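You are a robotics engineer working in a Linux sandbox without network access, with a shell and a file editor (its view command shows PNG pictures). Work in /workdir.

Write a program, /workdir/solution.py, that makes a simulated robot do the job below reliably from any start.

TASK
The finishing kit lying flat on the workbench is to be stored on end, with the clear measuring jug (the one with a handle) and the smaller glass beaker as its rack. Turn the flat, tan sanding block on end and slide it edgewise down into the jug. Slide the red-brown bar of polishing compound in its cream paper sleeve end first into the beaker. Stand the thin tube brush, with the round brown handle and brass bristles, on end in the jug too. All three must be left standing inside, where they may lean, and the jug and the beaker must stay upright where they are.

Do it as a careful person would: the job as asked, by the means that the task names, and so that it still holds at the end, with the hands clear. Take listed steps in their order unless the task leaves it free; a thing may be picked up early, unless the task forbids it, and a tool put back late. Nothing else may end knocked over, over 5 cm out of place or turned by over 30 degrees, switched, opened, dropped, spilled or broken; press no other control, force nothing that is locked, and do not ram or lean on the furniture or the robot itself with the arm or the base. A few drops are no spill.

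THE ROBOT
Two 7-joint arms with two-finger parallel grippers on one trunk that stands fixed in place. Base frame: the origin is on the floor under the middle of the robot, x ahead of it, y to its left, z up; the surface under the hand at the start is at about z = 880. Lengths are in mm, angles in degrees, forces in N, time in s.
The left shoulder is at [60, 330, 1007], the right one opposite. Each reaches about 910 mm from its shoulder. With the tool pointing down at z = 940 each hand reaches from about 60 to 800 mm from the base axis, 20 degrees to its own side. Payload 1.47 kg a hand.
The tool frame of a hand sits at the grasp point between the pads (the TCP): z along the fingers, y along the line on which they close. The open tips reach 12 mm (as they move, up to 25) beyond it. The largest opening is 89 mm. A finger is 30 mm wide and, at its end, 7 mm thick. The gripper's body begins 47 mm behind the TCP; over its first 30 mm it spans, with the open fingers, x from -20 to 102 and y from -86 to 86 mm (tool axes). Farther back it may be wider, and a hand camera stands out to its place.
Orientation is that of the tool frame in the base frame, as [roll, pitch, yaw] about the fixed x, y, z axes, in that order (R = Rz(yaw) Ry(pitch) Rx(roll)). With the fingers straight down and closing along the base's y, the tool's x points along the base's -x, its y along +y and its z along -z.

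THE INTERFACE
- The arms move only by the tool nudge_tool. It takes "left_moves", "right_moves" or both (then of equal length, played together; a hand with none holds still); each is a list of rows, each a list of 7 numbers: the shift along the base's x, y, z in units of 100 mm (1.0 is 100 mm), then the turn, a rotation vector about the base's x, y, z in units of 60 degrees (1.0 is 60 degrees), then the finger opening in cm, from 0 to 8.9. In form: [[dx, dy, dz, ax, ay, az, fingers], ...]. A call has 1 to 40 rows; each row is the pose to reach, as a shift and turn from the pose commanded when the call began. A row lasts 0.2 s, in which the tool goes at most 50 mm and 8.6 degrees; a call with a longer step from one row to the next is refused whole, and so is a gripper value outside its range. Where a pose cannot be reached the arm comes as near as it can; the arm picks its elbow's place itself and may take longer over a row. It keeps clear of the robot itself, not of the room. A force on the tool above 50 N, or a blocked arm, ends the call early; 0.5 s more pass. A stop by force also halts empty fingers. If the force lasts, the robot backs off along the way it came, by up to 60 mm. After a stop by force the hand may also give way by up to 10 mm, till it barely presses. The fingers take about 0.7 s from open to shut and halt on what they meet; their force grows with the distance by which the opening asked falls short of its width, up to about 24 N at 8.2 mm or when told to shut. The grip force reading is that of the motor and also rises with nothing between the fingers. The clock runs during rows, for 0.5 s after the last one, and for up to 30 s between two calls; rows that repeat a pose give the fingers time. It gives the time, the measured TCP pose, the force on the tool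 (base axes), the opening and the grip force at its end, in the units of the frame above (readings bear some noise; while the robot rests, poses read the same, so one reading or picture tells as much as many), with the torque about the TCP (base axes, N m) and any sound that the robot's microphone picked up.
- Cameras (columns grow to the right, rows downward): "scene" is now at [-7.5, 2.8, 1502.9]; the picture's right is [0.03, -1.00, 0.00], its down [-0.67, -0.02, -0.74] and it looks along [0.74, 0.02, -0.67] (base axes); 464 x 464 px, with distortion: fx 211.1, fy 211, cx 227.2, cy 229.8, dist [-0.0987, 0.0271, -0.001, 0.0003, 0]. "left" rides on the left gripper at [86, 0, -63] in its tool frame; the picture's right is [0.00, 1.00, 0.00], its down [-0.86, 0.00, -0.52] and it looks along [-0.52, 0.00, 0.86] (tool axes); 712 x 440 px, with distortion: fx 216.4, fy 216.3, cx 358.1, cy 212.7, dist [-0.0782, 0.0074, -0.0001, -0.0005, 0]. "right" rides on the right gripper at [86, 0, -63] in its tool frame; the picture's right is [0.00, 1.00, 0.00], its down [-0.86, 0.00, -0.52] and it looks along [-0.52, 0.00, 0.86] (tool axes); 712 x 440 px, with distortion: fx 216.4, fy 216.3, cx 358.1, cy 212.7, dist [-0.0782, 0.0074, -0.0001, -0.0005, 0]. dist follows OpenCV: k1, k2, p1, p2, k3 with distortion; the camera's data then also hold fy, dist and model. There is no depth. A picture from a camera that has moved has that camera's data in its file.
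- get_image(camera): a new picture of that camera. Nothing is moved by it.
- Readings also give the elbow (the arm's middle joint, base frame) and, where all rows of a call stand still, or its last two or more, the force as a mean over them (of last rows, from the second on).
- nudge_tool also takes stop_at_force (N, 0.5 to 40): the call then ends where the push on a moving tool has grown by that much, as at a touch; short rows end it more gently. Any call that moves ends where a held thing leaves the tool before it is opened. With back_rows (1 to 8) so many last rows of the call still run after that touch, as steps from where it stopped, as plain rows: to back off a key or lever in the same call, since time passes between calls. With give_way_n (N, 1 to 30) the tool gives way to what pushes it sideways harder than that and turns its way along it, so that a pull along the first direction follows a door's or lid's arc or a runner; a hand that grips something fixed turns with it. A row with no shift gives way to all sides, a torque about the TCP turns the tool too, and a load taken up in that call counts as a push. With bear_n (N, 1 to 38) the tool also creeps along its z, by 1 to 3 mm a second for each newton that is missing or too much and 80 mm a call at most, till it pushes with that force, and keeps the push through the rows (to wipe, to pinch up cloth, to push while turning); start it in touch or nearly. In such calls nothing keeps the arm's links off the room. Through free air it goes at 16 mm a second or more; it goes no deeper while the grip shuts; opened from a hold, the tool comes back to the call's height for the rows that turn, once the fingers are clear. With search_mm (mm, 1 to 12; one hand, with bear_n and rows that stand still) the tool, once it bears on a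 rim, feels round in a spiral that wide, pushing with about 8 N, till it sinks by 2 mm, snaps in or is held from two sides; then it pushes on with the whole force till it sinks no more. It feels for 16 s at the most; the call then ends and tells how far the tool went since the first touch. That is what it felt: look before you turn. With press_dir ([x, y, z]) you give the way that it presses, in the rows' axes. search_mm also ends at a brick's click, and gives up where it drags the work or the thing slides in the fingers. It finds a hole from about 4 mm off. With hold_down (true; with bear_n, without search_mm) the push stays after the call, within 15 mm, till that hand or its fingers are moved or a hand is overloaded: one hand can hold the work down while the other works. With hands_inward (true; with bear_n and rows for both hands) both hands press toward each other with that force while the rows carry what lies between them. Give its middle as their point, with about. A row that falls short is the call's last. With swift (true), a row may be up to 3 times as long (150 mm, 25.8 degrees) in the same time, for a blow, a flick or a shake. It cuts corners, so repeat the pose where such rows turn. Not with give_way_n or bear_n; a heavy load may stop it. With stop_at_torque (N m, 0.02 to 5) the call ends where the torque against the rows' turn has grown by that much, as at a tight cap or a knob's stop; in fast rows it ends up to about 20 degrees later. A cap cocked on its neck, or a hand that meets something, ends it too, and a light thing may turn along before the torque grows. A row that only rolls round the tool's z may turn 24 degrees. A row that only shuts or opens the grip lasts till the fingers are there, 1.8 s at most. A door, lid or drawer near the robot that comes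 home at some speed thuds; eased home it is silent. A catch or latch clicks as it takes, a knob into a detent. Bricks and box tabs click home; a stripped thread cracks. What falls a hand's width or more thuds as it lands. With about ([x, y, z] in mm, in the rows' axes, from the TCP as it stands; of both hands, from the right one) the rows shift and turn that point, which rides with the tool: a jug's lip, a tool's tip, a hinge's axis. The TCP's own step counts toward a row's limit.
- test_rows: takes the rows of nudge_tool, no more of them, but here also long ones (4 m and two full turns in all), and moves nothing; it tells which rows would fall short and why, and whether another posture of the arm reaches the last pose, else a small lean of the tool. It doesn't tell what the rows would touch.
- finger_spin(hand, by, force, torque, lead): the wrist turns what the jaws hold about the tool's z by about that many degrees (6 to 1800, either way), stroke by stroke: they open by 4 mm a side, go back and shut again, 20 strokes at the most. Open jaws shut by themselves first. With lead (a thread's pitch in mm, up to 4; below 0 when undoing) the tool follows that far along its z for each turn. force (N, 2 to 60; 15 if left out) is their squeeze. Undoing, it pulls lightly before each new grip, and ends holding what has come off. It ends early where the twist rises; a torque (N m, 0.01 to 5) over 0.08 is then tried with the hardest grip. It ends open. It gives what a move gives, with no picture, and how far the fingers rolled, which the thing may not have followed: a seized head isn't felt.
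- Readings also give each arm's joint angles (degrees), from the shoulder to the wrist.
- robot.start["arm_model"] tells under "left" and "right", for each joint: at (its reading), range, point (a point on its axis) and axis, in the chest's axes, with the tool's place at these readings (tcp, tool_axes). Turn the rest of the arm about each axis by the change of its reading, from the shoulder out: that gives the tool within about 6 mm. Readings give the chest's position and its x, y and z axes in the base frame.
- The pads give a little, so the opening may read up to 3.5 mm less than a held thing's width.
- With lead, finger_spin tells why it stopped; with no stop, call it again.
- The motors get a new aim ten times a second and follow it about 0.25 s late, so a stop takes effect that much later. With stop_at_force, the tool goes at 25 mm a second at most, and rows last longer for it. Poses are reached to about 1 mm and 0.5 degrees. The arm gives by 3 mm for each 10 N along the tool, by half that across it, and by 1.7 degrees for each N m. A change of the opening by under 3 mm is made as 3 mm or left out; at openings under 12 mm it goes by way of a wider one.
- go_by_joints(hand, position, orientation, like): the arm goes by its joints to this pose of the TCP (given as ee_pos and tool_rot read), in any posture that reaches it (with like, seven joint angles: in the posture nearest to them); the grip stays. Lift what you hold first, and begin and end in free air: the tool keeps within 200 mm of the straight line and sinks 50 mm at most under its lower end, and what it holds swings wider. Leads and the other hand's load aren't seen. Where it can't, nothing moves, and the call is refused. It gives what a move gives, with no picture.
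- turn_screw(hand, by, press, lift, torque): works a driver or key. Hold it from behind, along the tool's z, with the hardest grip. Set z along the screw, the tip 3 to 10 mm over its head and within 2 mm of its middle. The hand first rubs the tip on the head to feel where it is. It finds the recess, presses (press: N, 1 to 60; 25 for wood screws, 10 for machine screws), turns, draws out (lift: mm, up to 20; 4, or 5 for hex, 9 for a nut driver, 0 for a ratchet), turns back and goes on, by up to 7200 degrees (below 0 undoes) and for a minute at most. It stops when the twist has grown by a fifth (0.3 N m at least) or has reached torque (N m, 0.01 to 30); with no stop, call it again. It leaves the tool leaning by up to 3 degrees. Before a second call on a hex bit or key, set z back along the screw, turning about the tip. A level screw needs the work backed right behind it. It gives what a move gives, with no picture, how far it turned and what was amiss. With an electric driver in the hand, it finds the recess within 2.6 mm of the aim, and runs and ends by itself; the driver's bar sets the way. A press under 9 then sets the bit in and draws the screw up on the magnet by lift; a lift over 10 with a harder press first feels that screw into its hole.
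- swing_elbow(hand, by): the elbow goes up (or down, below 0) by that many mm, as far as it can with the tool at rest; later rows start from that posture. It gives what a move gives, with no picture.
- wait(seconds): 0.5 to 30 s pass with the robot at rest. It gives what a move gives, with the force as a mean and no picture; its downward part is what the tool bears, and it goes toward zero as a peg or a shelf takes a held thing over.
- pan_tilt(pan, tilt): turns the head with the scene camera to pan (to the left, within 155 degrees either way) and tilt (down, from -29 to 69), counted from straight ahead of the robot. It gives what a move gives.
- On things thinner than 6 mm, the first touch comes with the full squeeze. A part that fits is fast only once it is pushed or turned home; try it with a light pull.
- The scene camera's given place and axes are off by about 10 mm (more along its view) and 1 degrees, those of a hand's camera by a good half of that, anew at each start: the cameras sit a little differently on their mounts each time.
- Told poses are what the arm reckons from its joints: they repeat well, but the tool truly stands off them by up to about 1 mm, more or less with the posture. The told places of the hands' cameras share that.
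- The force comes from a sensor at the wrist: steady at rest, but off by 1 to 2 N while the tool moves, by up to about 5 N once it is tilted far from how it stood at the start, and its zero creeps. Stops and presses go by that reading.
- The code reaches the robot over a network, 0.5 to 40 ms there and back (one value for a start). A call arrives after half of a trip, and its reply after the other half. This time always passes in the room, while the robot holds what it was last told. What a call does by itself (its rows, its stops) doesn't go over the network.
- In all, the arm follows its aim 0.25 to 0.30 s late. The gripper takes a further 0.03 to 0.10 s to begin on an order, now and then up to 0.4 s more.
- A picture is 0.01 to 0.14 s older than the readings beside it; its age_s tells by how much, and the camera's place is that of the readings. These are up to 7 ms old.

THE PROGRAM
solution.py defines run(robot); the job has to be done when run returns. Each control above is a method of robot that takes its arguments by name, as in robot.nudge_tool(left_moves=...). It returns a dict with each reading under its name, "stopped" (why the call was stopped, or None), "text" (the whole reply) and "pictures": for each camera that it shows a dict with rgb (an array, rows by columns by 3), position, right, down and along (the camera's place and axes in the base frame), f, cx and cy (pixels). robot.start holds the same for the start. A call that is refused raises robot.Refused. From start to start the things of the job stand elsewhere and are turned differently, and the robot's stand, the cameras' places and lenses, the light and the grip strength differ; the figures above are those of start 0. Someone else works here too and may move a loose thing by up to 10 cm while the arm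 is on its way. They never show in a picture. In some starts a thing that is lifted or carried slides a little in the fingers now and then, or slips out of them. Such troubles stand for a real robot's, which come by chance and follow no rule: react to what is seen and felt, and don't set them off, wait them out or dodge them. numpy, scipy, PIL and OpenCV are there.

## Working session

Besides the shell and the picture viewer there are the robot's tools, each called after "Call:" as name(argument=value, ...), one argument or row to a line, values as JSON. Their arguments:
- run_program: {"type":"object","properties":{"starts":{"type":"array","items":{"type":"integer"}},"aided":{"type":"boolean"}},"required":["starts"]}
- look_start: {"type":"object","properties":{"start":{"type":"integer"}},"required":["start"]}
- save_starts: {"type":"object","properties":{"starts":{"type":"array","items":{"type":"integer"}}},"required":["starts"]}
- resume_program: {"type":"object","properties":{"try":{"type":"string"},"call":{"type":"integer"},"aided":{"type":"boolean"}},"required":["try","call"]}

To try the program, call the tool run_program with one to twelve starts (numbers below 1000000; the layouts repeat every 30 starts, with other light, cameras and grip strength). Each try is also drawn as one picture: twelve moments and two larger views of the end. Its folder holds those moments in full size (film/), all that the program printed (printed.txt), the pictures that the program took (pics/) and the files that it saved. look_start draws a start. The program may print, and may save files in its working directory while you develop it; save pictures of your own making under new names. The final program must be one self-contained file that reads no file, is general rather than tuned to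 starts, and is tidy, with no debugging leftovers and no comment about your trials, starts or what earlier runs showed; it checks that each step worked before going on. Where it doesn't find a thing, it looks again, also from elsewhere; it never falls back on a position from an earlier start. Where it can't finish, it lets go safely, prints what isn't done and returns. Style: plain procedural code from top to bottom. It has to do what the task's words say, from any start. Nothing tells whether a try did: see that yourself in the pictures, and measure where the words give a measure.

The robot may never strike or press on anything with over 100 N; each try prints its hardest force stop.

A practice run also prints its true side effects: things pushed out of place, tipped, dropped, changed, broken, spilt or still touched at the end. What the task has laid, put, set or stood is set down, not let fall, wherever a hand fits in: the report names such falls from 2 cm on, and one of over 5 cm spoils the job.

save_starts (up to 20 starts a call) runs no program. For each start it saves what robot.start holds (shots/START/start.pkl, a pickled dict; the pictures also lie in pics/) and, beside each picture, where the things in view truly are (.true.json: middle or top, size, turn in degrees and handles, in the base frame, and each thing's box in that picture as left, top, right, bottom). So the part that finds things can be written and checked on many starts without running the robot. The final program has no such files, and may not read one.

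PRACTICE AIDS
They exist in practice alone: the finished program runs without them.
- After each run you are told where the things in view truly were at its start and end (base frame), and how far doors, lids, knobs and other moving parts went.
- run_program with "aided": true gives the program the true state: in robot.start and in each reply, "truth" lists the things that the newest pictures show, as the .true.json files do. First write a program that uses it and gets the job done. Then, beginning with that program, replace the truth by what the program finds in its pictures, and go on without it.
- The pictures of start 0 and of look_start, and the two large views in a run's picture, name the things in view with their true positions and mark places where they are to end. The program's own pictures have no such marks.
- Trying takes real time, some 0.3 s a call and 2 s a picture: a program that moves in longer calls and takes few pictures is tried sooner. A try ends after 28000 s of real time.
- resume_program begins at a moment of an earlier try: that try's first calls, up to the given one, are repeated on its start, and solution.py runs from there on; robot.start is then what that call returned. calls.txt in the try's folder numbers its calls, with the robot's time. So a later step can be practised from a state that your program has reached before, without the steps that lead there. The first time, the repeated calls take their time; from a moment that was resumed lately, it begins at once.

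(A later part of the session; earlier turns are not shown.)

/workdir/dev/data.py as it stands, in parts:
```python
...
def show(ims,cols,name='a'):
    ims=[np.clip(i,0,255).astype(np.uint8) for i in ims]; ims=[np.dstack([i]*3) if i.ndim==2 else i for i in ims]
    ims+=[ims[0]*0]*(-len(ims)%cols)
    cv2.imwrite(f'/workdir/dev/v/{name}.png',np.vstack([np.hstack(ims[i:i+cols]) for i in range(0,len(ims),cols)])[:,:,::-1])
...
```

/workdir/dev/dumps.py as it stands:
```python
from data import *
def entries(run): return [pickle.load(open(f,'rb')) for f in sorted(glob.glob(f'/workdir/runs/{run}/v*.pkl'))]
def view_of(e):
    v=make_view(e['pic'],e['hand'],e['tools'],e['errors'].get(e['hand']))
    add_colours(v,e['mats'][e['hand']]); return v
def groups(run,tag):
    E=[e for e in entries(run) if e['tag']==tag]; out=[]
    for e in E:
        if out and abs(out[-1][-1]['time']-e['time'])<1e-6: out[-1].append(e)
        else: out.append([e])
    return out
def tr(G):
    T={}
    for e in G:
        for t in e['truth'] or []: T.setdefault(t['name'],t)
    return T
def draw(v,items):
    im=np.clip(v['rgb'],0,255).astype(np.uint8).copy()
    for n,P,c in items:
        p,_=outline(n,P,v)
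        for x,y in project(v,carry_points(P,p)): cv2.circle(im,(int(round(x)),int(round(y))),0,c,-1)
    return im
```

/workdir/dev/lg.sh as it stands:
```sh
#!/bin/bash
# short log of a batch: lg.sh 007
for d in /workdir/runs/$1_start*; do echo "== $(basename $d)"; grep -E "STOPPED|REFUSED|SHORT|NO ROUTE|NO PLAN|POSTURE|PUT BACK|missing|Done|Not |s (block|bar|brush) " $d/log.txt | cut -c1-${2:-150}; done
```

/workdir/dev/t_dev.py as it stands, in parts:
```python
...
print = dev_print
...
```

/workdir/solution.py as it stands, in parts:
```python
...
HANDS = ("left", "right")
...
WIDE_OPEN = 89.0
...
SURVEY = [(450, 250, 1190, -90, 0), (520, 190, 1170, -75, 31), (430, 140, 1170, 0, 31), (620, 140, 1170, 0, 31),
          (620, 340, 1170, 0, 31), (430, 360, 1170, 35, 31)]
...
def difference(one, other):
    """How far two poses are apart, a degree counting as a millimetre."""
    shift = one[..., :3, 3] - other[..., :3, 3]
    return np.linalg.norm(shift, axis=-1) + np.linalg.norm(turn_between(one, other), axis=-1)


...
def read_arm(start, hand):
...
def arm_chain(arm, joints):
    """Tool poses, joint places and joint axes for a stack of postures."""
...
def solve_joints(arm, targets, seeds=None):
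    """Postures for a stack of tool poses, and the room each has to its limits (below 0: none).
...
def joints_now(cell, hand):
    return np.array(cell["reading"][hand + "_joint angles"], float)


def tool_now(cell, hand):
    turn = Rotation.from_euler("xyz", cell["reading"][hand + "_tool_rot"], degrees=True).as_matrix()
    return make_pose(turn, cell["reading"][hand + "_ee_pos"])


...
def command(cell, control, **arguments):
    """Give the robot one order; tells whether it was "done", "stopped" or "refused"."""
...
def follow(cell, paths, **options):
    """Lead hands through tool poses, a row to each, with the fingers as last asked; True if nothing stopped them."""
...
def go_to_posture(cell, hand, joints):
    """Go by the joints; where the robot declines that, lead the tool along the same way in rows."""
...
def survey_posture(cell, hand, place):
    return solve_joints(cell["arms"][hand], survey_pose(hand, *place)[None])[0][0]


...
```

Call:
run_program(
  starts=[60,64,71,72,73,78,88,89],
  aided=true,
)

```text
start 60: the program ran to its end; ended at 361 s after 209 calls; force stops 0; side effects: none; picture: runs/007_start60/film.png
truly, at the start (base frame, mm): sanding block middle [545.0, -270.0, 895.0], turned 30.0 degrees; jug top [640.0, -100.0, 884.0], turned -90.0 degrees; bar of polishing compound middle [611.0, 393.0, 893.0], turned 49.0 degrees; beaker top [436.0, 274.0, 884.0], turned -9.0 degrees; brass tube brush middle [513.0, 164.0, 887.0], turned 165.0 degrees; lab beaker middle [434.0, 274.0, 927.0], turned -9.0 degrees; bristles of the tube brush middle [449.0, 180.0, 889.0], slid to -0.0 (shut 0.0, open 3.0); bristles of the tube brush middle [450.0, 184.0, 889.0], slid to -0.0 (shut 0.0, open 3.0); bristles of the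 tube brush middle [449.0, 180.0, 885.0], slid to -0.0 (shut 0.0, open 3.0); measuring jug middle [640.0, -115.0, 952.0], turned -90.0 degrees; threaded pipe nipple middle [688.0, 197.0, 886.0], turned -77.0 degrees; threaded pipe nipple middle [693.0, 185.0, 886.0], turned -77.0 degrees; clamp lever middle [760.0, -308.0, 1090.0], turned to 0.0 degrees (shut 0.0, open 90.0); threaded pipe nipple middle [699.0, 174.0, 886.0], turned -77.0 degrees; clamp ram middle [740.0, -330.0, 1050.0], slid to 0.0 (shut 0.0, open 32.0); threaded pipe nipple middle [702.0, 160.0, 886.0], turned -81.0 degrees
truly, at the end (base frame, mm): sanding block middle [641.0, -99.0, 939.0], turned 62.0 degrees; jug top [640.0, -100.0, 884.0], turned -90.0 degrees; bar of polishing compound middle [436.0, 274.0, 944.0], turned 174.0 degrees; brass tube brush middle [622.0, -73.0, 972.0], turned -97.0 degrees; lab beaker middle [434.0, 274.0, 927.0], turned -9.0 degrees; clamp ram middle [740.0, -330.0, 1050.0], slid to 0.0 (shut 0.0, open 32.0); clamp lever middle [760.0, -308.0, 1090.0], turned to 0.0 degrees (shut 0.0, open 90.0); hand pump middle [730.0, -430.0, 1003.0], slid to -0.0 (shut 0.0, open 40.0); sealing pad middle [740.0, -330.0, 983.0], slid to -0.0 (shut 0.0, open 13.0); steel parts tray middle [540.0, -580.0, 891.0], turned -86.0 degrees; vent button middle [720.0, -385.0, 912.0], slid to -0.0 (shut 0.0, open 4.0); measuring jug middle [640.0, -115.0, 952.0], turned -90.0 degrees; lid of the wax tin middle [680.0, -520.0, 900.0], turned -90.0 degrees; tin of wax middle [680.0, -520.0, 891.0], turned -90.0 degrees; gauge needle middle [798.0, -408.0, 983.0], turned to -0.0 degrees (shut 0.0, open 275.0); threaded pipe nipple middle [688.0, 197.0, 886.0], turned -77.0 degrees
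truly, parts that move: bristles of the tube brush slides from 0 (shut) to 3 (open) mm: -0 at the start, -0 to -0 on the way, -0 at the end; clamp lever turns from 0 (shut) to 90 (open) degrees: 0 at the start, 0 to 0 on the way, 0 at the end; clamp ram slides from 0 (shut) to 32 (open) mm: 0 at the start, 0 to 0 on the way, 0 at the end; sealing pad slides from 0 (shut) to 13 (open) mm: -0 at the start, -0 to -0 on the way, -0 at the end; hand pump slides from 0 (shut) to 40 (open) mm: -0 at the start, -0 to -0 on the way, -0 at the end; vent button slides from 0 (shut) to 4 (open) mm: -0 at the start, -0 to -0 on the way, -0 at the end; gauge needle turns from 0 (shut) to 275 (open) degrees: -0 at the start, -0 to -0 on the way, -0 at the end; cleaner timer turns from 0 (shut) to 270 (open) degrees: 0 at the start, 0 to 0 on the way, 0 at the end

start 64: the program ran to its end; ended at 278 s after 165 calls; force stops 0; side effects: none; picture: runs/007_start64/film.png
truly, at the start (base frame, mm): sanding block middle [503.0, -224.0, 895.0], turned 20.0 degrees; jug top [640.0, -200.0, 884.0], turned -90.0 degrees; bar of polishing compound middle [446.0, 51.0, 893.0], turned 161.0 degrees; beaker top [568.0, 108.0, 884.0], turned 179.0 degrees; brass tube brush middle [472.0, -106.0, 887.0], turned 175.0 degrees; bristles of the tube brush middle [407.0, -103.0, 889.0], slid to -0.0 (shut 0.0, open 3.0); bristles of the tube brush middle [407.0, -99.0, 889.0], slid to -0.0 (shut 0.0, open 3.0); bristles of the tube brush middle [407.0, -103.0, 885.0], slid to -0.0 (shut 0.0, open 3.0); bristles of the tube brush middle [407.0, -99.0, 885.0], slid to -0.0 (shut 0.0, open 3.0); lab beaker middle [570.0, 108.0, 927.0], turned 179.0 degrees; measuring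 jug middle [640.0, -215.0, 952.0], turned -90.0 degrees; threaded pipe nipple middle [688.0, 97.0, 886.0], turned -77.0 degrees; clamp ram middle [740.0, -430.0, 1050.0], slid to 0.0 (shut 0.0, open 32.0); threaded pipe nipple middle [693.0, 85.0, 886.0], turned -77.0 degrees; clamp lever middle [760.0, -408.0, 1090.0], turned to 0.0 degrees (shut 0.0, open 90.0); threaded pipe nipple middle [699.0, 74.0, 886.0], turned -77.0 degrees
truly, at the end (base frame, mm): sanding block middle [641.0, -200.0, 939.0], turned 113.0 degrees; jug top [640.0, -200.0, 884.0], turned -90.0 degrees; bar of polishing compound middle [569.0, 106.0, 944.0], turned -12.0 degrees; beaker top [568.0, 108.0, 884.0], turned 179.0 degrees; brass tube brush middle [627.0, -179.0, 972.0], turned 118.0 degrees; clamp ram middle [740.0, -430.0, 1050.0], slid to 0.0 (shut 0.0, open 32.0); measuring jug middle [640.0, -215.0, 952.0], turned -90.0 degrees; clamp lever middle [760.0, -408.0, 1090.0], turned to 0.0 degrees (shut 0.0, open 90.0); sealing pad middle [740.0, -430.0, 983.0], slid to -0.0 (shut 0.0, open 13.0); bristles of the tube brush middle [621.0, -173.0, 907.0], slid to -0.0 (shut 0.0, open 3.0); bristles of the tube brush middle [625.0, -171.0, 907.0], slid to -0.0 (shut 0.0, open 3.0); lab beaker middle [570.0, 108.0, 927.0], turned 179.0 degrees; hand pump middle [730.0, -530.0, 1003.0], slid to -0.0 (shut 0.0, open 40.0); vent button middle [720.0, -485.0, 912.0], slid to -0.0 (shut 0.0, open 4.0); wire basket middle [712.0, 480.0, 926.0], turned -90.0 degrees; parts scale tare button middle [454.0, 695.0, 899.0], slid to -0.0 (shut 0.0, open 2.0)
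truly, parts that move: bristles of the tube brush slides from 0 (shut) to 3 (open) mm: -0 at the start, -0 to -0 on the way, -0 at the end; clamp ram slides from 0 (shut) to 32 (open) mm: 0 at the start, 0 to 0 on the way, 0 at the end; clamp lever turns from 0 (shut) to 90 (open) degrees: 0 at the start, 0 to 0 on the way, 0 at the end; sealing pad slides from 0 (shut) to 13 (open) mm: -0 at the start, -0 to -0 on the way, -0 at the end; hand pump slides from 0 (shut) to 40 (open) mm: -0 at the start, -0 to -0 on the way, -0 at the end; cleaner timer turns from 0 (shut) to 270 (open) degrees: 0 at the start, 0 to 0 on the way, 0 at the end; vent button slides from 0 (shut) to 4 (open) mm: -0 at the start, -0 to -0 on the way, -0 at the end; parts scale tare button slides from 0 (shut) to 2 (open) mm: -0 at the start, -0 to -0 on the way, -0 at the end

start 71: the program ran to its end; ended at 611 s after 349 calls; force stops 0; side effects: none; picture: runs/007_start71/film.png
truly, at the start (base frame, mm): sanding block middle [480.0, -149.0, 895.0], turned 17.0 degrees; jug top [648.0, -304.0, 884.0], turned -97.0 degrees; bar of polishing compound middle [510.0, 402.0, 893.0], turned -105.0 degrees; brass tube brush middle [616.0, 146.0, 887.0], turned -109.0 degrees; lab beaker middle [463.0, 75.0, 927.0], turned -19.0 degrees; bristles of the tube brush middle [592.0, 84.0, 889.0], slid to -0.0 (shut 0.0, open 3.0); bristles of the tube brush middle [596.0, 83.0, 889.0], slid to -0.0 (shut 0.0, open 3.0); measuring jug middle [646.0, -319.0, 952.0], turned -97.0 degrees; threaded pipe nipple middle [688.0, 147.0, 886.0], turned -77.0 degrees; threaded pipe nipple middle [693.0, 135.0, 886.0], turned -77.0 degrees; threaded pipe nipple middle [699.0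, 124.0, 886.0], turned -77.0 degrees; threaded pipe nipple middle [702.0, 110.0, 886.0], turned -81.0 degrees; threaded pipe nipple middle [703.0, 97.0, 886.0], turned -81.0 degrees
truly, at the end (base frame, mm): sanding block middle [647.0, -304.0, 939.0], turned 100.0 degrees; jug top [648.0, -304.0, 884.0], turned -97.0 degrees; bar of polishing compound middle [465.0, 74.0, 944.0], turned 167.0 degrees; beaker top [465.0, 75.0, 884.0], turned -19.0 degrees; brass tube brush middle [645.0, -264.0, 970.0], turned -37.0 degrees; measuring jug middle [646.0, -318.0, 952.0], turned -97.0 degrees; clamp ram middle [740.0, -380.0, 1050.0], slid to 0.0 (shut 0.0, open 32.0); clamp lever middle [760.0, -358.0, 1090.0], turned to 0.0 degrees (shut 0.0, open 90.0); bristles of the tube brush middle [657.0, -275.0, 906.0], slid to -0.0 (shut 0.0, open 3.0); bristles of the tube brush middle [660.0, -272.0, 906.0], slid to -0.0 (shut 0.0, open 3.0); bristles of the tube brush middle [663.0, -275.0, 907.0], slid to -0.0 (shut 0.0, open 3.0); sealing pad middle [740.0, -380.0, 983.0], slid to -0.0 (shut 0.0, open 13.0); hand pump middle [730.0, -480.0, 1003.0], slid to -0.0 (shut 0.0, open 40.0); lab beaker middle [463.0, 75.0, 927.0], turned -19.0 degrees; vent button middle [720.0, -435.0, 912.0], slid to -0.0 (shut 0.0, open 4.0); steel parts tray middle [540.0, -630.0, 891.0], turned -86.0 degrees
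truly, parts that move: bristles of the tube brush slides from 0 (shut) to 3 (open) mm: -0 at the start, -0 to -0 on the way, -0 at the end; clamp lever turns from 0 (shut) to 90 (open) degrees: 0 at the start, 0 to 0 on the way, 0 at the end; clamp ram slides from 0 (shut) to 32 (open) mm: 0 at the start, 0 to 0 on the way, 0 at the end; sealing pad slides from 0 (shut) to 13 (open) mm: -0 at the start, -0 to -0 on the way, -0 at the end; hand pump slides from 0 (shut) to 40 (open) mm: -0 at the start, -0 to -0 on the way, -0 at the end; vent button slides from 0 (shut) to 4 (open) mm: -0 at the start, -0 to -0 on the way, -0 at the end; cleaner timer turns from 0 (shut) to 270 (open) degrees: 0 at the start, 0 to 0 on the way, 0 at the end; gauge needle turns from 0 (shut) to 275 (open) degrees: -0 at the start, -0 to -0 on the way, -0 at the end

start 72: the program ran to its end; ended at 610 s after 360 calls; force stops 0; side effects: none; picture: runs/007_start72/film.png
truly, at the start (base frame, mm): sanding block middle [513.0, -311.0, 895.0], turned -135.0 degrees; jug top [674.0, -193.0, 884.0], turned -90.0 degrees; bar of polishing compound middle [508.0, -4.0, 893.0], turned 3.0 degrees; beaker top [552.0, 158.0, 884.0], turned 93.0 degrees; brass tube brush middle [561.0, 95.0, 887.0], turned -180.0 degrees; bristles of the tube brush middle [495.0, 97.0, 889.0], slid to -0.0 (shut 0.0, open 3.0); bristles of the tube brush middle [495.0, 92.0, 889.0], slid to -0.0 (shut 0.0, open 3.0); bristles of the tube brush middle [495.0, 92.0, 885.0], slid to -0.0 (shut 0.0, open 3.0); lab beaker middle [552.0, 156.0, 927.0], turned 93.0 degrees; steel parts tray middle [590.0, -630.0, 891.0], turned -86.0 degrees; wire brush middle [520.0, -880.0, 900.0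], turned -84.0 degrees; threaded pipe nipple middle [738.0, 147.0, 886.0], turned -77.0 degrees; threaded pipe nipple middle [743.0, 135.0, 886.0], turned -77.0 degrees; threaded pipe nipple middle [749.0, 124.0, 886.0], turned -77.0 degrees; threaded pipe nipple middle [752.0, 110.0, 886.0], turned -81.0 degrees; threaded pipe nipple middle [753.0, 97.0, 886.0], turned -81.0 degrees
truly, at the end (base frame, mm): sanding block middle [674.0, -191.0, 939.0], turned -125.0 degrees; jug top [674.0, -193.0, 884.0], turned -90.0 degrees; bar of polishing compound middle [664.0, 1.0, 893.0], turned -175.0 degrees; beaker top [552.0, 158.0, 884.0], turned 93.0 degrees; brass tube brush middle [655.0, -166.0, 972.0], turned -36.0 degrees; lab beaker middle [552.0, 156.0, 927.0], turned 93.0 degrees; measuring jug middle [674.0, -208.0, 952.0], turned -90.0 degrees; clamp ram middle [790.0, -380.0, 1050.0], slid to 0.0 (shut 0.0, open 32.0); clamp lever middle [810.0, -358.0, 1090.0], turned to 0.0 degrees (shut 0.0, open 90.0); bristles of the tube brush middle [654.0, -169.0, 906.0], slid to -0.0 (shut 0.0, open 3.0); bristles of the tube brush middle [652.0, -165.0, 906.0], slid to -0.0 (shut 0.0, open 3.0); bristles of the tube brush middle [656.0, -163.0, 906.0], slid to -0.0 (shut 0.0, open 3.0); hand pump middle [780.0, -480.0, 1003.0], slid to -0.0 (shut 0.0, open 40.0); sealing pad middle [790.0, -380.0, 983.0], slid to -0.0 (shut 0.0, open 13.0); steel parts tray middle [590.0, -630.0, 891.0], turned -86.0 degrees; vent button middle [770.0, -435.0, 912.0], slid to -0.0 (shut 0.0, open 4.0)
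truly, parts that move: bristles of the tube brush slides from 0 (shut) to 3 (open) mm: -0 at the start, -0 to -0 on the way, -0 at the end; clamp lever turns from 0 (shut) to 90 (open) degrees: 0 at the start, 0 to 0 on the way, 0 at the end; clamp ram slides from 0 (shut) to 32 (open) mm: 0 at the start, 0 to 0 on the way, 0 at the end; sealing pad slides from 0 (shut) to 13 (open) mm: -0 at the start, -0 to -0 on the way, -0 at the end; hand pump slides from 0 (shut) to 40 (open) mm: -0 at the start, -0 to -0 on the way, -0 at the end; vent button slides from 0 (shut) to 4 (open) mm: -0 at the start, -0 to -0 on the way, -0 at the end; cleaner timer turns from 0 (shut) to 270 (open) degrees: 0 at the start, 0 to 0 on the way, 0 at the end; gauge needle turns from 0 (shut) to 275 (open) degrees: -0 at the start, -0 to -0 on the way, -0 at the end

start 73: the program ran to its end; ended at 281 s after 167 calls; force stops 0; side effects: none; picture: runs/007_start73/film.png
truly, at the start (base frame, mm): sanding block middle [598.0, -26.0, 895.0], turned -3.0 degrees; jug top [562.0, -187.0, 884.0], turned -12.0 degrees; bar of polishing compound middle [538.0, 332.0, 893.0], turned 48.0 degrees; beaker top [502.0, 89.0, 884.0], turned 22.0 degrees; brass tube brush middle [617.0, 158.0, 887.0], turned 91.0 degrees; lab beaker middle [500.0, 88.0, 927.0], turned 22.0 degrees; measuring jug middle [576.0, -190.0, 952.0], turned -12.0 degrees; bristles of the tube brush middle [614.0, 224.0, 889.0], slid to -0.0 (shut 0.0, open 3.0); bristles of the tube brush middle [618.0, 224.0, 889.0], slid to -0.0 (shut 0.0, open 3.0); bristles of the tube brush middle [614.0, 224.0, 885.0], slid to -0.0 (shut 0.0, open 3.0); threaded pipe nipple middle [738.0, 147.0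, 886.0], turned -77.0 degrees; threaded pipe nipple middle [743.0, 135.0, 886.0], turned -77.0 degrees; threaded pipe nipple middle [749.0, 124.0, 886.0], turned -77.0 degrees; threaded pipe nipple middle [752.0, 110.0, 886.0], turned -81.0 degrees; threaded pipe nipple middle [753.0, 97.0, 886.0], turned -81.0 degrees; threaded pipe nipple middle [779.0, 164.0, 886.0], turned -73.0 degrees
truly, at the end (base frame, mm): sanding block middle [564.0, -187.0, 939.0], turned 14.0 degrees; jug top [562.0, -187.0, 884.0], turned -12.0 degrees; bar of polishing compound middle [504.0, 81.0, 944.0], turned -115.0 degrees; beaker top [502.0, 89.0, 884.0], turned 23.0 degrees; brass tube brush middle [574.0, -157.0, 972.0], turned 87.0 degrees; measuring jug middle [576.0, -190.0, 952.0], turned -12.0 degrees; bristles of the tube brush middle [571.0, -159.0, 906.0], slid to -0.0 (shut 0.0, open 3.0); bristles of the tube brush middle [572.0, -154.0, 907.0], slid to -0.0 (shut 0.0, open 3.0); bristles of the tube brush middle [576.0, -155.0, 907.0], slid to -0.0 (shut 0.0, open 3.0); lab beaker middle [500.0, 89.0, 927.0], turned 23.0 degrees; clamp ram middle [790.0, -380.0, 1050.0], slid to 0.0 (shut 0.0, open 32.0); clamp lever middle [810.0, -358.0, 1090.0], turned to 0.0 degrees (shut 0.0, open 90.0); hand pump middle [780.0, -480.0, 1003.0], slid to -0.0 (shut 0.0, open 40.0); sealing pad middle [790.0, -380.0, 983.0], slid to -0.0 (shut 0.0, open 13.0); steel parts tray middle [590.0, -630.0, 891.0], turned -86.0 degrees; vent button middle [770.0, -435.0, 912.0], slid to -0.0 (shut 0.0, open 4.0)
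truly, parts that move: bristles of the tube brush slides from 0 (shut) to 3 (open) mm: -0 at the start, -0 to -0 on the way, -0 at the end; clamp lever turns from 0 (shut) to 90 (open) degrees: 0 at the start, 0 to 0 on the way, 0 at the end; clamp ram slides from 0 (shut) to 32 (open) mm: 0 at the start, 0 to 0 on the way, 0 at the end; sealing pad slides from 0 (shut) to 13 (open) mm: -0 at the start, -0 to -0 on the way, -0 at the end; hand pump slides from 0 (shut) to 40 (open) mm: -0 at the start, -0 to -0 on the way, -0 at the end; vent button slides from 0 (shut) to 4 (open) mm: -0 at the start, -0 to -0 on the way, -0 at the end; cleaner timer turns from 0 (shut) to 270 (open) degrees: 0 at the start, 0 to 0 on the way, 0 at the end; gauge needle turns from 0 (shut) to 275 (open) degrees: -0 at the start, -0 to -0 on the way, -0 at the end

start 78: the program ran to its end; ended at 281 s after 177 calls; force stops 0; side effects: none; picture: runs/007_start78/film.png
truly, at the start (base frame, mm): sanding block middle [496.0, -350.0, 895.0], turned 54.0 degrees; jug top [674.0, -324.0, 884.0], turned 80.0 degrees; bar of polishing compound middle [641.0, 359.0, 893.0], turned -121.0 degrees; beaker top [637.0, 131.0, 884.0], turned 36.0 degrees; brass tube brush middle [593.0, -23.0, 887.0], turned 54.0 degrees; lab beaker middle [636.0, 130.0, 927.0], turned 36.0 degrees; bristles of the tube brush middle [630.0, 31.0, 889.0], slid to -0.0 (shut 0.0, open 3.0); measuring jug middle [676.0, -310.0, 952.0], turned 80.0 degrees; threaded pipe nipple middle [738.0, 97.0, 886.0], turned -77.0 degrees
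truly, at the end (base frame, mm): sanding block middle [674.0, -323.0, 939.0], turned 92.0 degrees; jug top [674.0, -324.0, 884.0], turned 80.0 degrees; bar of polishing compound middle [636.0, 130.0, 944.0], turned -141.0 degrees; beaker top [637.0, 131.0, 884.0], turned 36.0 degrees; brass tube brush middle [665.0, -284.0, 972.0], turned -51.0 degrees; measuring jug middle [676.0, -310.0, 952.0], turned 80.0 degrees; bristles of the tube brush middle [669.0, -292.0, 906.0], slid to -0.0 (shut 0.0, open 3.0); bristles of the tube brush middle [673.0, -290.0, 906.0], slid to -0.0 (shut 0.0, open 3.0); bristles of the tube brush middle [675.0, -294.0, 907.0], slid to -0.0 (shut 0.0, open 3.0); clamp ram middle [790.0, -430.0, 1050.0], slid to 0.0 (shut 0.0, open 32.0); clamp lever middle [810.0, -408.0, 1090.0], turned to 0.0 degrees (shut 0.0, open 90.0); lab beaker middle [636.0, 130.0, 927.0], turned 36.0 degrees; sealing pad middle [790.0, -430.0, 983.0], slid to -0.0 (shut 0.0, open 13.0); hand pump middle [780.0, -530.0, 1003.0], slid to -0.0 (shut 0.0, open 40.0); parts scale tare button middle [504.0, 695.0, 899.0], slid to -0.0 (shut 0.0, open 2.0); wire basket middle [762.0, 480.0, 926.0], turned -90.0 degrees
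truly, parts that move: bristles of the tube brush slides from 0 (shut) to 3 (open) mm: -0 at the start, -0 to -0 on the way, -0 at the end; clamp lever turns from 0 (shut) to 90 (open) degrees: 0 at the start, 0 to 0 on the way, 0 at the end; clamp ram slides from 0 (shut) to 32 (open) mm: 0 at the start, 0 to 0 on the way, 0 at the end; sealing pad slides from 0 (shut) to 13 (open) mm: -0 at the start, -0 to -0 on the way, -0 at the end; hand pump slides from 0 (shut) to 40 (open) mm: -0 at the start, -0 to -0 on the way, -0 at the end; vent button slides from 0 (shut) to 4 (open) mm: -0 at the start, -0 to -0 on the way, -0 at the end; cleaner timer turns from 0 (shut) to 270 (open) degrees: 0 at the start, 0 to 0 on the way, 0 at the end; gauge needle turns from 0 (shut) to 275 (open) degrees: -0 at the start, -0 to -0 on the way, -0 at the end

start 88: the program ran to its end; ended at 512 s after 304 calls; force stops 0; side effects: none; picture: runs/007_start88/film.png
truly, at the start (base frame, mm): sanding block middle [491.0, -351.0, 895.0], turned 152.0 degrees; jug top [514.0, -190.0, 884.0], turned 23.0 degrees; bar of polishing compound middle [450.0, 319.0, 893.0], turned 89.0 degrees; beaker top [609.0, 232.0, 884.0], turned -78.0 degrees; brass tube brush middle [499.0, 12.0, 887.0], turned -163.0 degrees; measuring jug middle [527.0, -184.0, 952.0], turned 23.0 degrees; bristles of the tube brush middle [436.0, -5.0, 889.0], slid to -0.0 (shut 0.0, open 3.0); bristles of the tube brush middle [437.0, -9.0, 889.0], slid to -0.0 (shut 0.0, open 3.0); bristles of the tube brush middle [436.0, -5.0, 885.0], slid to -0.0 (shut 0.0, open 3.0); lab beaker middle [609.0, 234.0, 927.0], turned -78.0 degrees; threaded pipe nipple middle [688.0, 97.0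, 886.0], turned -77.0 degrees; threaded pipe nipple middle [693.0, 85.0, 886.0], turned -77.0 degrees; threaded pipe nipple middle [699.0, 74.0, 886.0], turned -77.0 degrees; threaded pipe nipple middle [702.0, 60.0, 886.0], turned -81.0 degrees; threaded pipe nipple middle [703.0, 47.0, 886.0], turned -81.0 degrees; threaded pipe nipple middle [709.0, 35.0, 886.0], turned -79.0 degrees
truly, at the end (base frame, mm): sanding block middle [514.0, -189.0, 939.0], turned 57.0 degrees; jug top [514.0, -190.0, 884.0], turned 23.0 degrees; bar of polishing compound middle [610.0, 230.0, 944.0], turned 93.0 degrees; beaker top [609.0, 232.0, 884.0], turned -78.0 degrees; brass tube brush middle [491.0, -171.0, 972.0], turned -75.0 degrees; measuring jug middle [527.0, -184.0, 952.0], turned 23.0 degrees; bristles of the tube brush middle [493.0, -173.0, 907.0], slid to -0.0 (shut 0.0, open 3.0); bristles of the tube brush middle [488.0, -170.0, 906.0], slid to -0.0 (shut 0.0, open 3.0); bristles of the tube brush middle [493.0, -169.0, 906.0], slid to -0.0 (shut 0.0, open 3.0); lab beaker middle [609.0, 234.0, 927.0], turned -78.0 degrees; clamp ram middle [740.0, -430.0, 1050.0], slid to 0.0 (shut 0.0, open 32.0); clamp lever middle [760.0, -408.0, 1090.0], turned to 0.0 degrees (shut 0.0, open 90.0); sealing pad middle [740.0, -430.0, 983.0], slid to -0.0 (shut 0.0, open 13.0); hand pump middle [730.0, -530.0, 1003.0], slid to -0.0 (shut 0.0, open 40.0); vent button middle [720.0, -485.0, 912.0], slid to -0.0 (shut 0.0, open 4.0); wire basket middle [712.0, 480.0, 926.0], turned -90.0 degrees
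truly, parts that move: bristles of the tube brush slides from 0 (shut) to 3 (open) mm: -0 at the start, -0 to -0 on the way, -0 at the end; clamp lever turns from 0 (shut) to 90 (open) degrees: 0 at the start, 0 to 0 on the way, 0 at the end; clamp ram slides from 0 (shut) to 32 (open) mm: 0 at the start, 0 to 0 on the way, 0 at the end; sealing pad slides from 0 (shut) to 13 (open) mm: -0 at the start, -0 to -0 on the way, -0 at the end; hand pump slides from 0 (shut) to 40 (open) mm: -0 at the start, -0 to -0 on the way, -0 at the end; cleaner timer turns from 0 (shut) to 270 (open) degrees: 0 at the start, 0 to 0 on the way, 0 at the end; vent button slides from 0 (shut) to 4 (open) mm: -0 at the start, -0 to -0 on the way, -0 at the end; gauge needle turns from 0 (shut) to 275 (open) degrees: -0 at the start, -0 to -0 on the way, -0 at the end

start 89: the program ran to its end; ended at 651 s after 443 calls; force stops 0; side effects: none; picture: runs/007_start89/film.png
truly, at the start (base frame, mm): sanding block middle [488.0, -98.0, 895.0], turned -25.0 degrees; jug top [640.0, -150.0, 884.0], turned -90.0 degrees; bar of polishing compound middle [418.0, 380.0, 893.0], turned 96.0 degrees; beaker top [609.0, 240.0, 884.0], turned 80.0 degrees; brass tube brush middle [501.0, 13.0, 887.0], turned -156.0 degrees; bristles of the tube brush middle [442.0, -16.0, 889.0], slid to -0.0 (shut 0.0, open 3.0); bristles of the tube brush middle [440.0, -12.0, 889.0], slid to -0.0 (shut 0.0, open 3.0); bristles of the tube brush middle [440.0, -12.0, 885.0], slid to -0.0 (shut 0.0, open 3.0); measuring jug middle [640.0, -165.0, 952.0], turned -90.0 degrees; lab beaker middle [609.0, 238.0, 927.0], turned 80.0 degrees
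truly, at the end (base frame, mm): sanding block middle [497.0, 22.0, 902.0], turned -83.0 degrees; jug top [640.0, -150.0, 884.0], turned -90.0 degrees; bar of polishing compound middle [610.0, 240.0, 944.0], turned -91.0 degrees; beaker top [609.0, 240.0, 884.0], turned 80.0 degrees; brass tube brush middle [483.0, 71.0, 887.0], turned -159.0 degrees; lab beaker middle [609.0, 238.0, 927.0], turned 80.0 degrees; clamp ram middle [740.0, -380.0, 1050.0], slid to 0.0 (shut 0.0, open 32.0); clamp lever middle [760.0, -358.0, 1090.0], turned to 0.0 degrees (shut 0.0, open 90.0); sealing pad middle [740.0, -380.0, 983.0], slid to -0.0 (shut 0.0, open 13.0); hand pump middle [730.0, -480.0, 1003.0], slid to -0.0 (shut 0.0, open 40.0); measuring jug middle [640.0, -165.0, 952.0], turned -90.0 degrees; vent button middle [720.0, -435.0, 912.0], slid to -0.0 (shut 0.0, open 4.0); steel parts tray middle [540.0, -630.0, 891.0], turned -86.0 degrees; lid of the wax tin middle [680.0, -570.0, 900.0], turned -90.0 degrees; gauge needle middle [798.0, -458.0, 983.0], turned to -0.0 degrees (shut 0.0, open 275.0); wire basket middle [712.0, 530.0, 926.0], turned -90.0 degrees
truly, parts that move: bristles of the tube brush slides from 0 (shut) to 3 (open) mm: -0 at the start, -0 to -0 on the way, -0 at the end; clamp lever turns from 0 (shut) to 90 (open) degrees: 0 at the start, 0 to 0 on the way, 0 at the end; clamp ram slides from 0 (shut) to 32 (open) mm: 0 at the start, 0 to 0 on the way, 0 at the end; sealing pad slides from 0 (shut) to 13 (open) mm: -0 at the start, -0 to -0 on the way, -0 at the end; hand pump slides from 0 (shut) to 40 (open) mm: -0 at the start, -0 to -0 on the way, -0 at the end; vent button slides from 0 (shut) to 4 (open) mm: -0 at the start, -0 to -0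 on the way, -0 at the end; cleaner timer turns from 0 (shut) to 270 (open) degrees: 0 at the start, 0 to 0 on the way, 0 at the end; gauge needle turns from 0 (shut) to 275 (open) degrees: -0 at the start, -0 to -0 on the way, -0 at the end
```

```bash
cd /workdir/dev; ./lg.sh 007 135
```

```text
== 007_start60
15s block right stage 3.9 -10 80 [ 545. -270.] [ 494. -330.] [-28.   0.  11.]
72s block right store 3.8 10 10 [ 494. -330.] [ 641. -101.] [-61.   2.  -0.]
129s bar left store 3.8 10 -80 [612. 392.] [437. 273.] [-58.  -0.  16.]
   STOPPED nudge_tool stopped in row 5 (left hand): the held thing left the tool; the commanded pose is now the measured one
170s bar left store 4.6 10 -80 [618. 400.] [437. 273.] [-58.   0. -16.]
   STOPPED go_by_joints stopped (left hand): the held thing left the tool; the commanded pose is now the measured one
   SHORT left 299.0
223s bar left store 3.6 0 90 [586. 374.] [436. 273.] [-54.   0.  14.]
291s brush left store 4.8 0 90 [514. 164.] [623. -74.] [-78.   0.  19.]
Done: all three things stand in their vessels.
== 007_start64
16s block right stage 3.8 30 -60 [ 503. -224.] [ 484. -220.] [-33.  -0.  13.]
74s block right store 3.1 10 10 [ 484. -220.] [ 640. -201.] [-61.   2.  -0.]
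   POSTURE OFF left [ 59.  51. -92.  -8. -21. -21.  75.] [ 41.  12.  -3. 134.  -9. -46.   6.]
135s bar left store 3.7 10 -80 [447.  50.] [568. 108.] [-58.  -0.  16.]
198s brush right store 6.4 0 -90 [ 474. -107.] [ 623. -174.] [-72.  -0.  19.]
Done: all three things stand in their vessels.
== 007_start71
16s block right stage 3.4 0 90 [ 481. -149.] [ 484. -260.] [-38.   0.   8.]
77s block right store 3.1 -10 -10 [ 484. -260.] [ 648. -305.] [-61.  -2.  -0.]
160s survey {'jug': 'standing', 'beaker': 'standing', 'block': 'missing', 'bar': 'loose', 'brush': 'loose'}
203s survey {'jug': 'standing', 'beaker': 'standing', 'block': 'missing', 'bar': 'loose', 'brush': 'loose'}
250s survey {'jug': 'standing', 'beaker': 'standing', 'block': 'missing', 'bar': 'loose', 'brush': 'loose'}
295s survey {'jug': 'standing', 'beaker': 'standing', 'block': 'missing', 'bar': 'loose', 'brush': 'loose'}
343s survey {'jug': 'standing', 'beaker': 'standing', 'block': 'missing', 'bar': 'loose', 'brush': 'loose'}
389s survey {'jug': 'standing', 'beaker': 'standing', 'block': 'missing', 'bar': 'loose', 'brush': 'loose'}
389s bar left store 3.4 0 90 [511. 401.] [466.  75.] [-54.   0.  14.]
498s survey {'jug': 'standing', 'beaker': 'standing', 'block': 'missing', 'bar': 'stored', 'brush': 'loose'}
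498s brush left store 3.6 0 90 [616. 146.] [ 665. -278.] [-78.   0.  19.]
   POSTURE OFF left [-13.   7.  46. -10.  42.  -3. -75.] [ 45.  45.  -0.  66.   0. -20.   0.]
611s survey {'jug': 'standing', 'beaker': 'standing', 'block': 'missing', 'bar': 'stored', 'brush': 'stored'}
Not done: the sanding block was not seen in the jug or on the bench.
== 007_start72
18s block right stage 4.0 0 90 [ 513. -309.] [ 532. -310.] [-38.   0.   8.]
54s block right stage 4.1 -10 80 [ 528. -381.] [ 542. -360.] [-28.   0.  11.]
107s block right store 3.9 20 20 [ 542. -360.] [ 673. -193.] [-62.   4.  -0.]
   POSTURE OFF left [ 54.  46. -86.  -8. -15. -22.  69.] [ 39.  16.  -6. 128. -17. -45.  11.]
166s bar left store 3.5 0 90 [508.  -4.] [552. 157.] [-54.   0.  14.]
   PUT BACK bar
228s bar left store 3.6 10 -80 [533. -49.] [551. 157.] [-58.  -0.  16.]
   PUT BACK bar
284s bar left store 3.7 -10 80 [533. -51.] [551. 157.] [-58.   0.  16.]
   PUT BACK bar
342s bar left store 3.5 0 90 [532. -50.] [551. 156.] [-54.   0. -14.]
   PUT BACK bar
410s bar left store 3.6 10 -80 [533. -50.] [551. 157.] [-58.   0. -16.]
   PUT BACK bar
468s bar left store 4.0 20 -70 [531. -50.] [552. 156.] [-61.  -0.  18.]
   PUT BACK bar
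528s brush left store 5.5 10 -80 [561.  94.] [ 656. -166.] [-76.  -0.  22.]
   REFUSED go_by_joints it found no way there; nothing moved left [ 23.  32.   8.  67.  46.  57. -39.] [array([  19.,   43.,    3.,   5
   REFUSED go_by_joints it found no way there; nothing moved left [27. 21. 13. 82. 91. 19. 80.] [array([ 27.,  32.,   2.,  66.,  50.,  
Not done: the bar of polishing compound is not in the beaker.
== 007_start73
17s block right stage 3.4 0 90 [598. -27.] [ 572. -370.] [-38.   0.   8.]
86s block right store 2.5 0 0 [ 572. -370.] [ 562. -188.] [-59.   0.   0.]
143s bar left store 3.6 0 90 [539. 332.] [502.  89.] [-54.   0.  14.]
217s brush left store 3.6 0 90 [617. 160.] [ 573. -158.] [-78.   0.  19.]
Done: all three things stand in their vessels.
== 007_start78
16s block right stage 3.5 0 90 [ 495. -350.] [ 532. -220.] [-38.   0.   8.]
75s block right store 3.3 10 10 [ 532. -220.] [ 673. -324.] [-61.  -2.   0.]
131s bar left store 3.9 0 90 [640. 357.] [635. 130.] [-54.   0.  14.]
193s brush right store 2.2 0 -90 [592. -22.] [ 673. -292.] [-78.  -0.  19.]
Done: all three things stand in their vessels.
== 007_start88
16s block right stage 3.1 0 90 [ 493. -351.] [ 484. -370.] [-38.   0.   8.]
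   REFUSED go_by_joints it found no way there; nothing moved left [-42. -88.  80. 134. -29. -45. 109.] [array([ -7., -50.,  38., 126., 
   POSTURE OFF left [  61.   96.  -28.   -6. -110.   88.   37.] [-42. -88.  80. 134. -29. -45. 109.]
81s block right store 2.5 0 0 [ 484. -370.] [ 516. -191.] [-59.   0.   0.]
   STOPPED nudge_tool stopped in row 5 (right hand): the held thing left the tool; the commanded pose is now the measured one
109s block right stage 2.7 40 -50 [ 588. -389.] [ 564. -370.] [-37.   9.   0.]
165s block right store 2.4 0 0 [ 564. -370.] [ 515. -191.] [-59.  -0.  -0.]
   STOPPED nudge_tool stopped in row 4 (right hand): the held thing left the tool; the commanded pose is now the measured one
196s block right store 2.9 10 10 [ 572. -376.] [ 515. -191.] [-61.  -2.   0.]
264s bar left store 3.6 0 90 [451. 319.] [610. 231.] [-54.   0.  14.]
   STOPPED nudge_tool stopped in row 5 (left hand): the held thing left the tool; the commanded pose is now the measured one
298s bar left store 3.8 10 -80 [451. 333.] [609. 231.] [-58.  -0.  16.]
368s brush right store 3.1 0 -90 [500.  12.] [ 491. -170.] [-78.  -0.  19.]
   NO ROUTE left [-11.9 -39.8  11.8 127.8 -10.1  65.6  35.7] [  -3.   48.   20.   53.   62.  104. -102.]
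   REFUSED go_by_joints it found no way there; nothing moved left [  4.  28.  13.  42.  46. 105. -75.] [array([ -3.,  -6.,  11.,  85., 
   POSTURE OFF left [-22.  11.  59.   2. -38.  -8.  13.] [  4.  28.  13.  42.  46. 105. -75.]
   PUT BACK brush
442s brush right store 2.9 0 -90 [574.  41.] [ 492. -170.] [-78.  -0.  19.]
Done: all three things stand in their vessels.
== 007_start89
15s block right stage 3.6 -10 80 [488. -98.] [ 484. -120.] [-28.   0.  11.]
   STOPPED nudge_tool stopped in row 2 (right hand): the held thing left the tool; the commanded pose is now the measured one
75s block right store 3.2 10 10 [ 484. -120.] [ 640. -151.] [-61.   2.  -0.]
   NO PLAN block
   NO PLAN block
   NO PLAN block
   NO PLAN block
   NO PLAN block
330s bar left store 3.6 0 90 [418. 379.] [609. 240.] [-54.   0.  14.]
   NO PLAN brush
   NO PLAN brush
   NO PLAN brush
   NO PLAN brush
573s survey {'jug': 'standing', 'beaker': 'standing', 'block': 'loose', 'bar': 'stored', 'brush': 'missing'}
   NO PLAN brush
651s survey {'jug': 'standing', 'beaker': 'standing', 'block': 'loose', 'bar': 'stored', 'brush': 'missing'}
Not done: the sanding block is not in the jug; the tube brush was not seen in the jug or on the bench.
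```

```bash
cd /workdir/runs && grep -h -E "REFUSED|POSTURE|NO ROUTE" 007_start{64,71,72,88}/log.txt | sed 's/it found no way there; nothing moved//; s/array//g; s/  */ /g' | cut -c1-200; echo; sed -n '/^166s/,/^228s/p' 007_start72/log.txt | cut -c1-110 | head -24; echo; sed -n '/^368s/,/PUT BACK/p' 007_start88/log.txt | cut -c1-110 | grep -v -E "REFUSED|POSTURE|NO ROUTE"; grep -h "inside" 007_start*/log.txt | awk '{a[$2]=a[$2]" "$3} END{for(k in a) print k,a[k]}'; grep -h "in hand" 007_start*/log.txt | sed 's/   in hand//; s/  */ /g' | tr '\n' ';'
```

```text
 POSTURE OFF left [ 59. 51. -92. -8. -21. -21. 75.] [ 41. 12. -3. 134. -9. -46. 6.]
 POSTURE OFF left [-13. 7. 46. -10. 42. -3. -75.] [ 45. 45. -0. 66. 0. -20. 0.]
 POSTURE OFF left [ 54. 46. -86. -8. -15. -22. 69.] [ 39. 16. -6. 128. -17. -45. 11.]
 REFUSED go_by_joints left [ 23. 32. 8. 67. 46. 57. -39.] [([ 19., 43., 3., 51., 2., 95., -158.]), ([-12., -40., 12., 128., -10., 65., 36.])]
 REFUSED go_by_joints left [27. 21. 13. 82. 91. 19. 80.] [([ 27., 32., 2., 66., 50., 58., -40.]), ([-12., -40., 12., 128., -10., 65., 36.])]
 REFUSED go_by_joints left [-42. -88. 80. 134. -29. -45. 109.] [([ -7., -50., 38., 126., -62., 23., 102.]), ([ -33., 1., -10., 137., 81., 99., -138.])]
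 POSTURE OFF left [ 61. 96. -28. -6. -110. 88. 37.] [-42. -88. 80. 134. -29. -45. 109.]
 NO ROUTE left [-11.9 -39.8 11.8 127.8 -10.1 65.6 35.7] [ -3. 48. 20. 53. 62. 104. -102.]
 REFUSED go_by_joints left [ 4. 28. 13. 42. 46. 105. -75.] [([ -3., -6., 11., 85., 18., 85., -20.]), ([ 59., 34., -15., 68., -70., 134., -74.])]
 POSTURE OFF left [-22. 11. 59. 2. -38. -8. 13.] [ 4. 28. 13. 42. 46. 105. -75.]

166s survey {'jug': 'standing', 'beaker': 'standing', 'block': 'stored', 'bar': 'loose', 'brush': 'loose'}
166s bar left store 3.5 0 90 [508.  -4.] [552. 157.] [-54.   0.  14.]
     bar [0.26, 0.18, 0.3, 0.69]
   again bar 0.69 1.9
   feel 70.2 of 70.0 [0.1, -0.2, 0.3]
   grip 35.9 20.5 [ 0.3  0.6 -0.6]
   in hand 0.45 [-3.6  0.   0.7] -4.2
     beaker [0.4, 0.3, 0.33, 0.27]
   rack 0.4 [-145.7 -135.4   -0. ]
   PUT BACK bar
   feel 69.3 of 79.0 [0.3, -0.5, 0.4]
     jug [0.54, 0.14, 0.16, 0.54]
     beaker [0.61, 0.26, 0.23, 0.61]
     inside block 0.45
     inside bar 0.0
     bar [0.64, 0.19, 0.17, 0.27]
     bar [0.24, 0.17, 0.23, 0.22]
     bar [0.64, 0.19, 0.17, 0.27]
     bar [0.41, 0.18, 0.25, 0.2]
     brush [0.57, 0.36, 0.3, 0.28]
228s survey {'jug': 'standing', 'beaker': 'standing', 'block': 'stored', 'bar': 'loose', 'brush': 'loose'}

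368s survey {'jug': 'standing', 'beaker': 'standing', 'block': 'stored', 'bar': 'stored', 'brush': 'loose'}
368s brush right store 3.1 0 -90 [500.  12.] [ 491. -170.] [-78.  -0.  19.]
     brush [0.37, 0.1, 0.31, 0.5]
   again brush 0.5 2.9
   feel 73.5 of 79.0 [-0.2, -0.6, 0.5]
   grip 14.0 27.9 [-0.7 -0.3 -0.7]
   in hand 0.57 [-5.3 -0.   9.1] 13.6
     jug [0.3, 0.35, 0.22, 0.3]
   rack 0.35 [ 200.9 -128.5    0. ]
   PUT BACK brush
block  0.36 0.35 0.38 0.34 0.36 0.41 0.32 0.44 0.21 0.23 0.22 0.22 0.24 0.23 0.25 0.24 0.23 0.24 0.24 0.25 0.21 0.22 0.21 0.24 0.46 0.45 0.48 0.44 0.48 0.45 0.48 0.41 0.5 0.5 0.45 0.51 0.5 0.46 0.0 0.0 0.47 0.48 0.47 0.48 0.46 0.0 0.0 0.0 0.0 0.0 0.0 0.0 0.0 0.0 0.0 0.0 0.0 0.0
brush  0.36 0.37 0.3 0.32 0.4 0.23 0.32 0.1 0.38
bar  0.13 0.13 0.39 0.39 0.42 0.42 0.34 0.34 0.0 0.0 0.0 0.0 0.0 0.0 0.0 0.4 0.38 0.4 0.4 0.0 0.4 0.4 0.4 0.37 0.38 0.37 0.37 0.36 0.37 0.38
 0.48 [-5.4 0. 2.3] -0.6; 0.45 [-0.7 0.1 0. ] 0.0; 0.53 [ 3.5 0. -1.6] -0.2; 0.55 [-4. -0. 1.] -0.8; 0.58 [ 0.3 -0. 2.6] -0.9; 0.42 [-0.9 -0.6 0. ] 0.0; 0.54 [1. 0. 3.9] -1.9; 0.45 [-4.8 0. -2. ] 1.2; 0.48 [-4.9 -0. -2.1] 2.1; 0.38 [-1.5 0. -2.9] -1.6; 0.47 [ 0.2 1.4 -0. ] 1.2; 0.57 [-2.1 0. -0.3] -7.0; 0.46 [-1.9 0. 0.5] -6.3; 0.59 [-2.8 0. 0.2] -2.3; 0.49 [-8.2 0. 5.9] 0.5; 0.44 [-1.2 -0.6 0. ] -0.4; 0.45 [-3.6 0. 0.7] -4.2; 0.44 [ 9. -0. 5.4] -48.0; 0.53 [-1. -0. 0.5] -1.1; 0.56 [0.5 0. 1.2] 0.0; 0.53 [-0.6 0.5 0. ] 0.7; 0.23 [-11.7 -0. -11.7] -39.6; 0.16 [-8.5 0. 1.1] -59.0; 0.14 [ 7.4 0. -7.2] -54.0; 0.63 [ 0. -0. -0.4] 0.0; 0.54 [-2.3 0. -2.6] -0.8; 0.51 [-2.4 0.7 -0. ] 0.4; 0.48 [ 2.8 0. -0.3] -0.8; 0.57 [1.4 0. 0.7] -1.6; 0.57 [-1.4 0. -1.5] -0.8; 0.47 [-0.6 1.7 0. ] 0.6; 0.39 [-2. -0.5 -0. ] 0.7; 0.48 [-2.2 0. 0.6] -1.1; 0.57 [-5.3 -0. 9.1] 13.6; 0.52 [-1.7 -0. -1. ] 0.3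; 0.56 [-1.9 0. -0.7] 1.8; 0.63 [-4.3 0. -1.9] -3.2;
```

```bash
cd /workdir/dev && python - <<'EOF'
from dumps import *
E=[e for e in entries('007_start72') if e['tag']=='hover' and e['name']=='bar']
ims=[]
for e in E:
    if e['hand']=='right':
        v=view_of(e); ims.append(draw(v,[('beaker',e['poses']['beaker'],(0,255,0))])); print(e['time'],e['reading']['right_ee_pos'],e['reading']['right_joint angles'],e['reading']['left_joint angles'])
E=[e for e in entries('007_start88') if e['tag']=='hover' and e['name']=='brush']
ims=ims[:1]+ims[3:5]+[draw(view_of(e),[('jug',e['poses']['jug'],(0,255,0))]) for e in E[1:2]]
show(ims,2)
EOF
```

```text
195.7 [606.3, -49.5, 1217.0] [2.2, 35.8, 13.6, 41.6, 43.1, 101.2, -82.0] [57.5, 33.3, -12.7, 83.4, -69.0, 115.4, 118.7]
376.9 [606.0, -50.3, 1216.8] [2.2, 35.7, 13.3, 41.8, 43.2, 101.3, -82.4] [57.5, 33.2, -12.8, 83.4, -68.8, 115.3, 118.8]
```

View /workdir/dev/v/a.png

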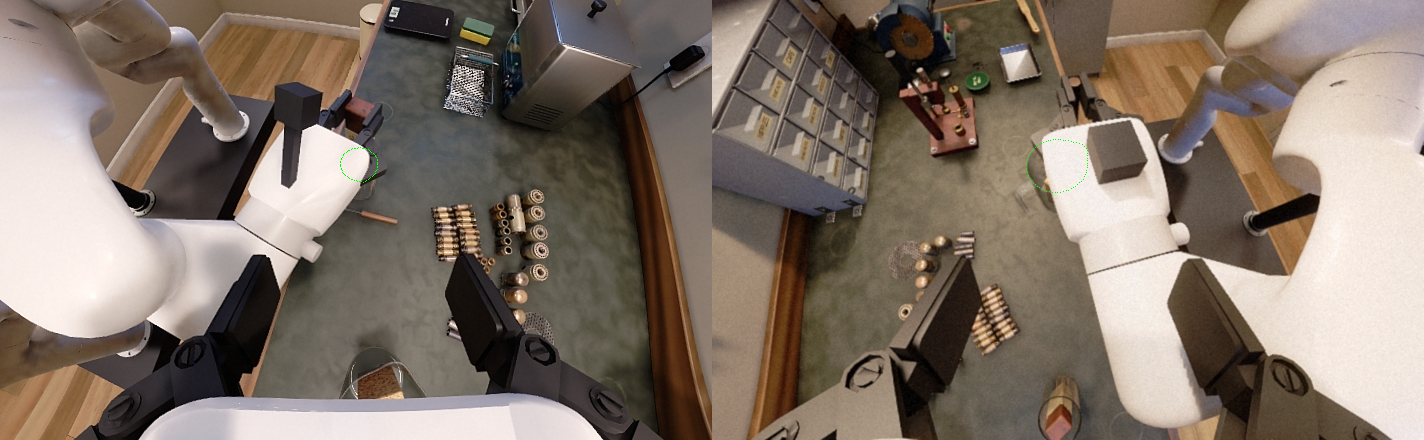

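```bash
cd /workdir/dev
cat > t_exp.py <<'EOF'


def run(robot):
    warnings.filterwarnings("ignore", "Gimbal lock")
    cell = dict(robot=robot, reading=robot.start, arms={hand: read_arm(robot.start, hand) for hand in HANDS}, asked=dict.fromkeys(HANDS, WIDE_OPEN))
    rest={h:survey_posture(cell, h, SURVEY[-1]) for h in HANDS}
    for h in HANDS: go_to_posture(cell,h,rest[h])
    h='left'; arm=cell['arms'][h]
    def gbj(q):
        T=arm_chain(arm,q[None])[0][0]
        return command(cell,"go_by_joints",hand=h,position=T[:3,3].tolist(),orientation=Rotation.from_matrix(T[:3,:3]).as_euler("xyz",degrees=True).tolist(),like=q.tolist())
    for goal in ([41,5,-3,134,-9,-46,6],[45,38,0,66,0,-20,0],[-34,5,3,113,80,103,-126],[27,10,13,82,91,19,80],[21,-3,2,124,-104,73,129]):
        goal=np.array(goal,float); print('goal',goal,arm_chain(arm,goal[None])[0][0,:3,3].round())
        for n in (3,8):
            o=[]
            for q in np.linspace(joints_now(cell,h),goal,n+1)[1:]:
                r=gbj(q); o.append((r[0],int(np.abs(joints_now(cell,h)-q).max())))
            print('  gbj',n,o,joints_now(cell,h).round()); gbj(rest[h])
            if np.abs(joints_now(cell,h)-rest[h]).max()>15: print('  not back',joints_now(cell,h))
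        for q in np.linspace(joints_now(cell,h),goal,3)[1:]:
            tools=arm_chain(arm,np.linspace(joints_now(cell,h),q,21)[1:])[0]; s=joints_now(cell,h)
            for T in tools: s=solve_joints(arm,T[None],s)[0][0]
            t=cell['reading']['time_s']; follow(cell,{h:tools})
            print('  rows plan',q.round(),'sim',s.round(),'real',joints_now(cell,h).round(),round(difference(tool_now(cell,h),tools[-1]),1),round(cell['reading']['time_s']-t,1))
        gbj(rest[h])
EOF
cat p[0-5]_*.py t_dev.py t_exp.py > ../solution.py
```

```text
(no output)
```

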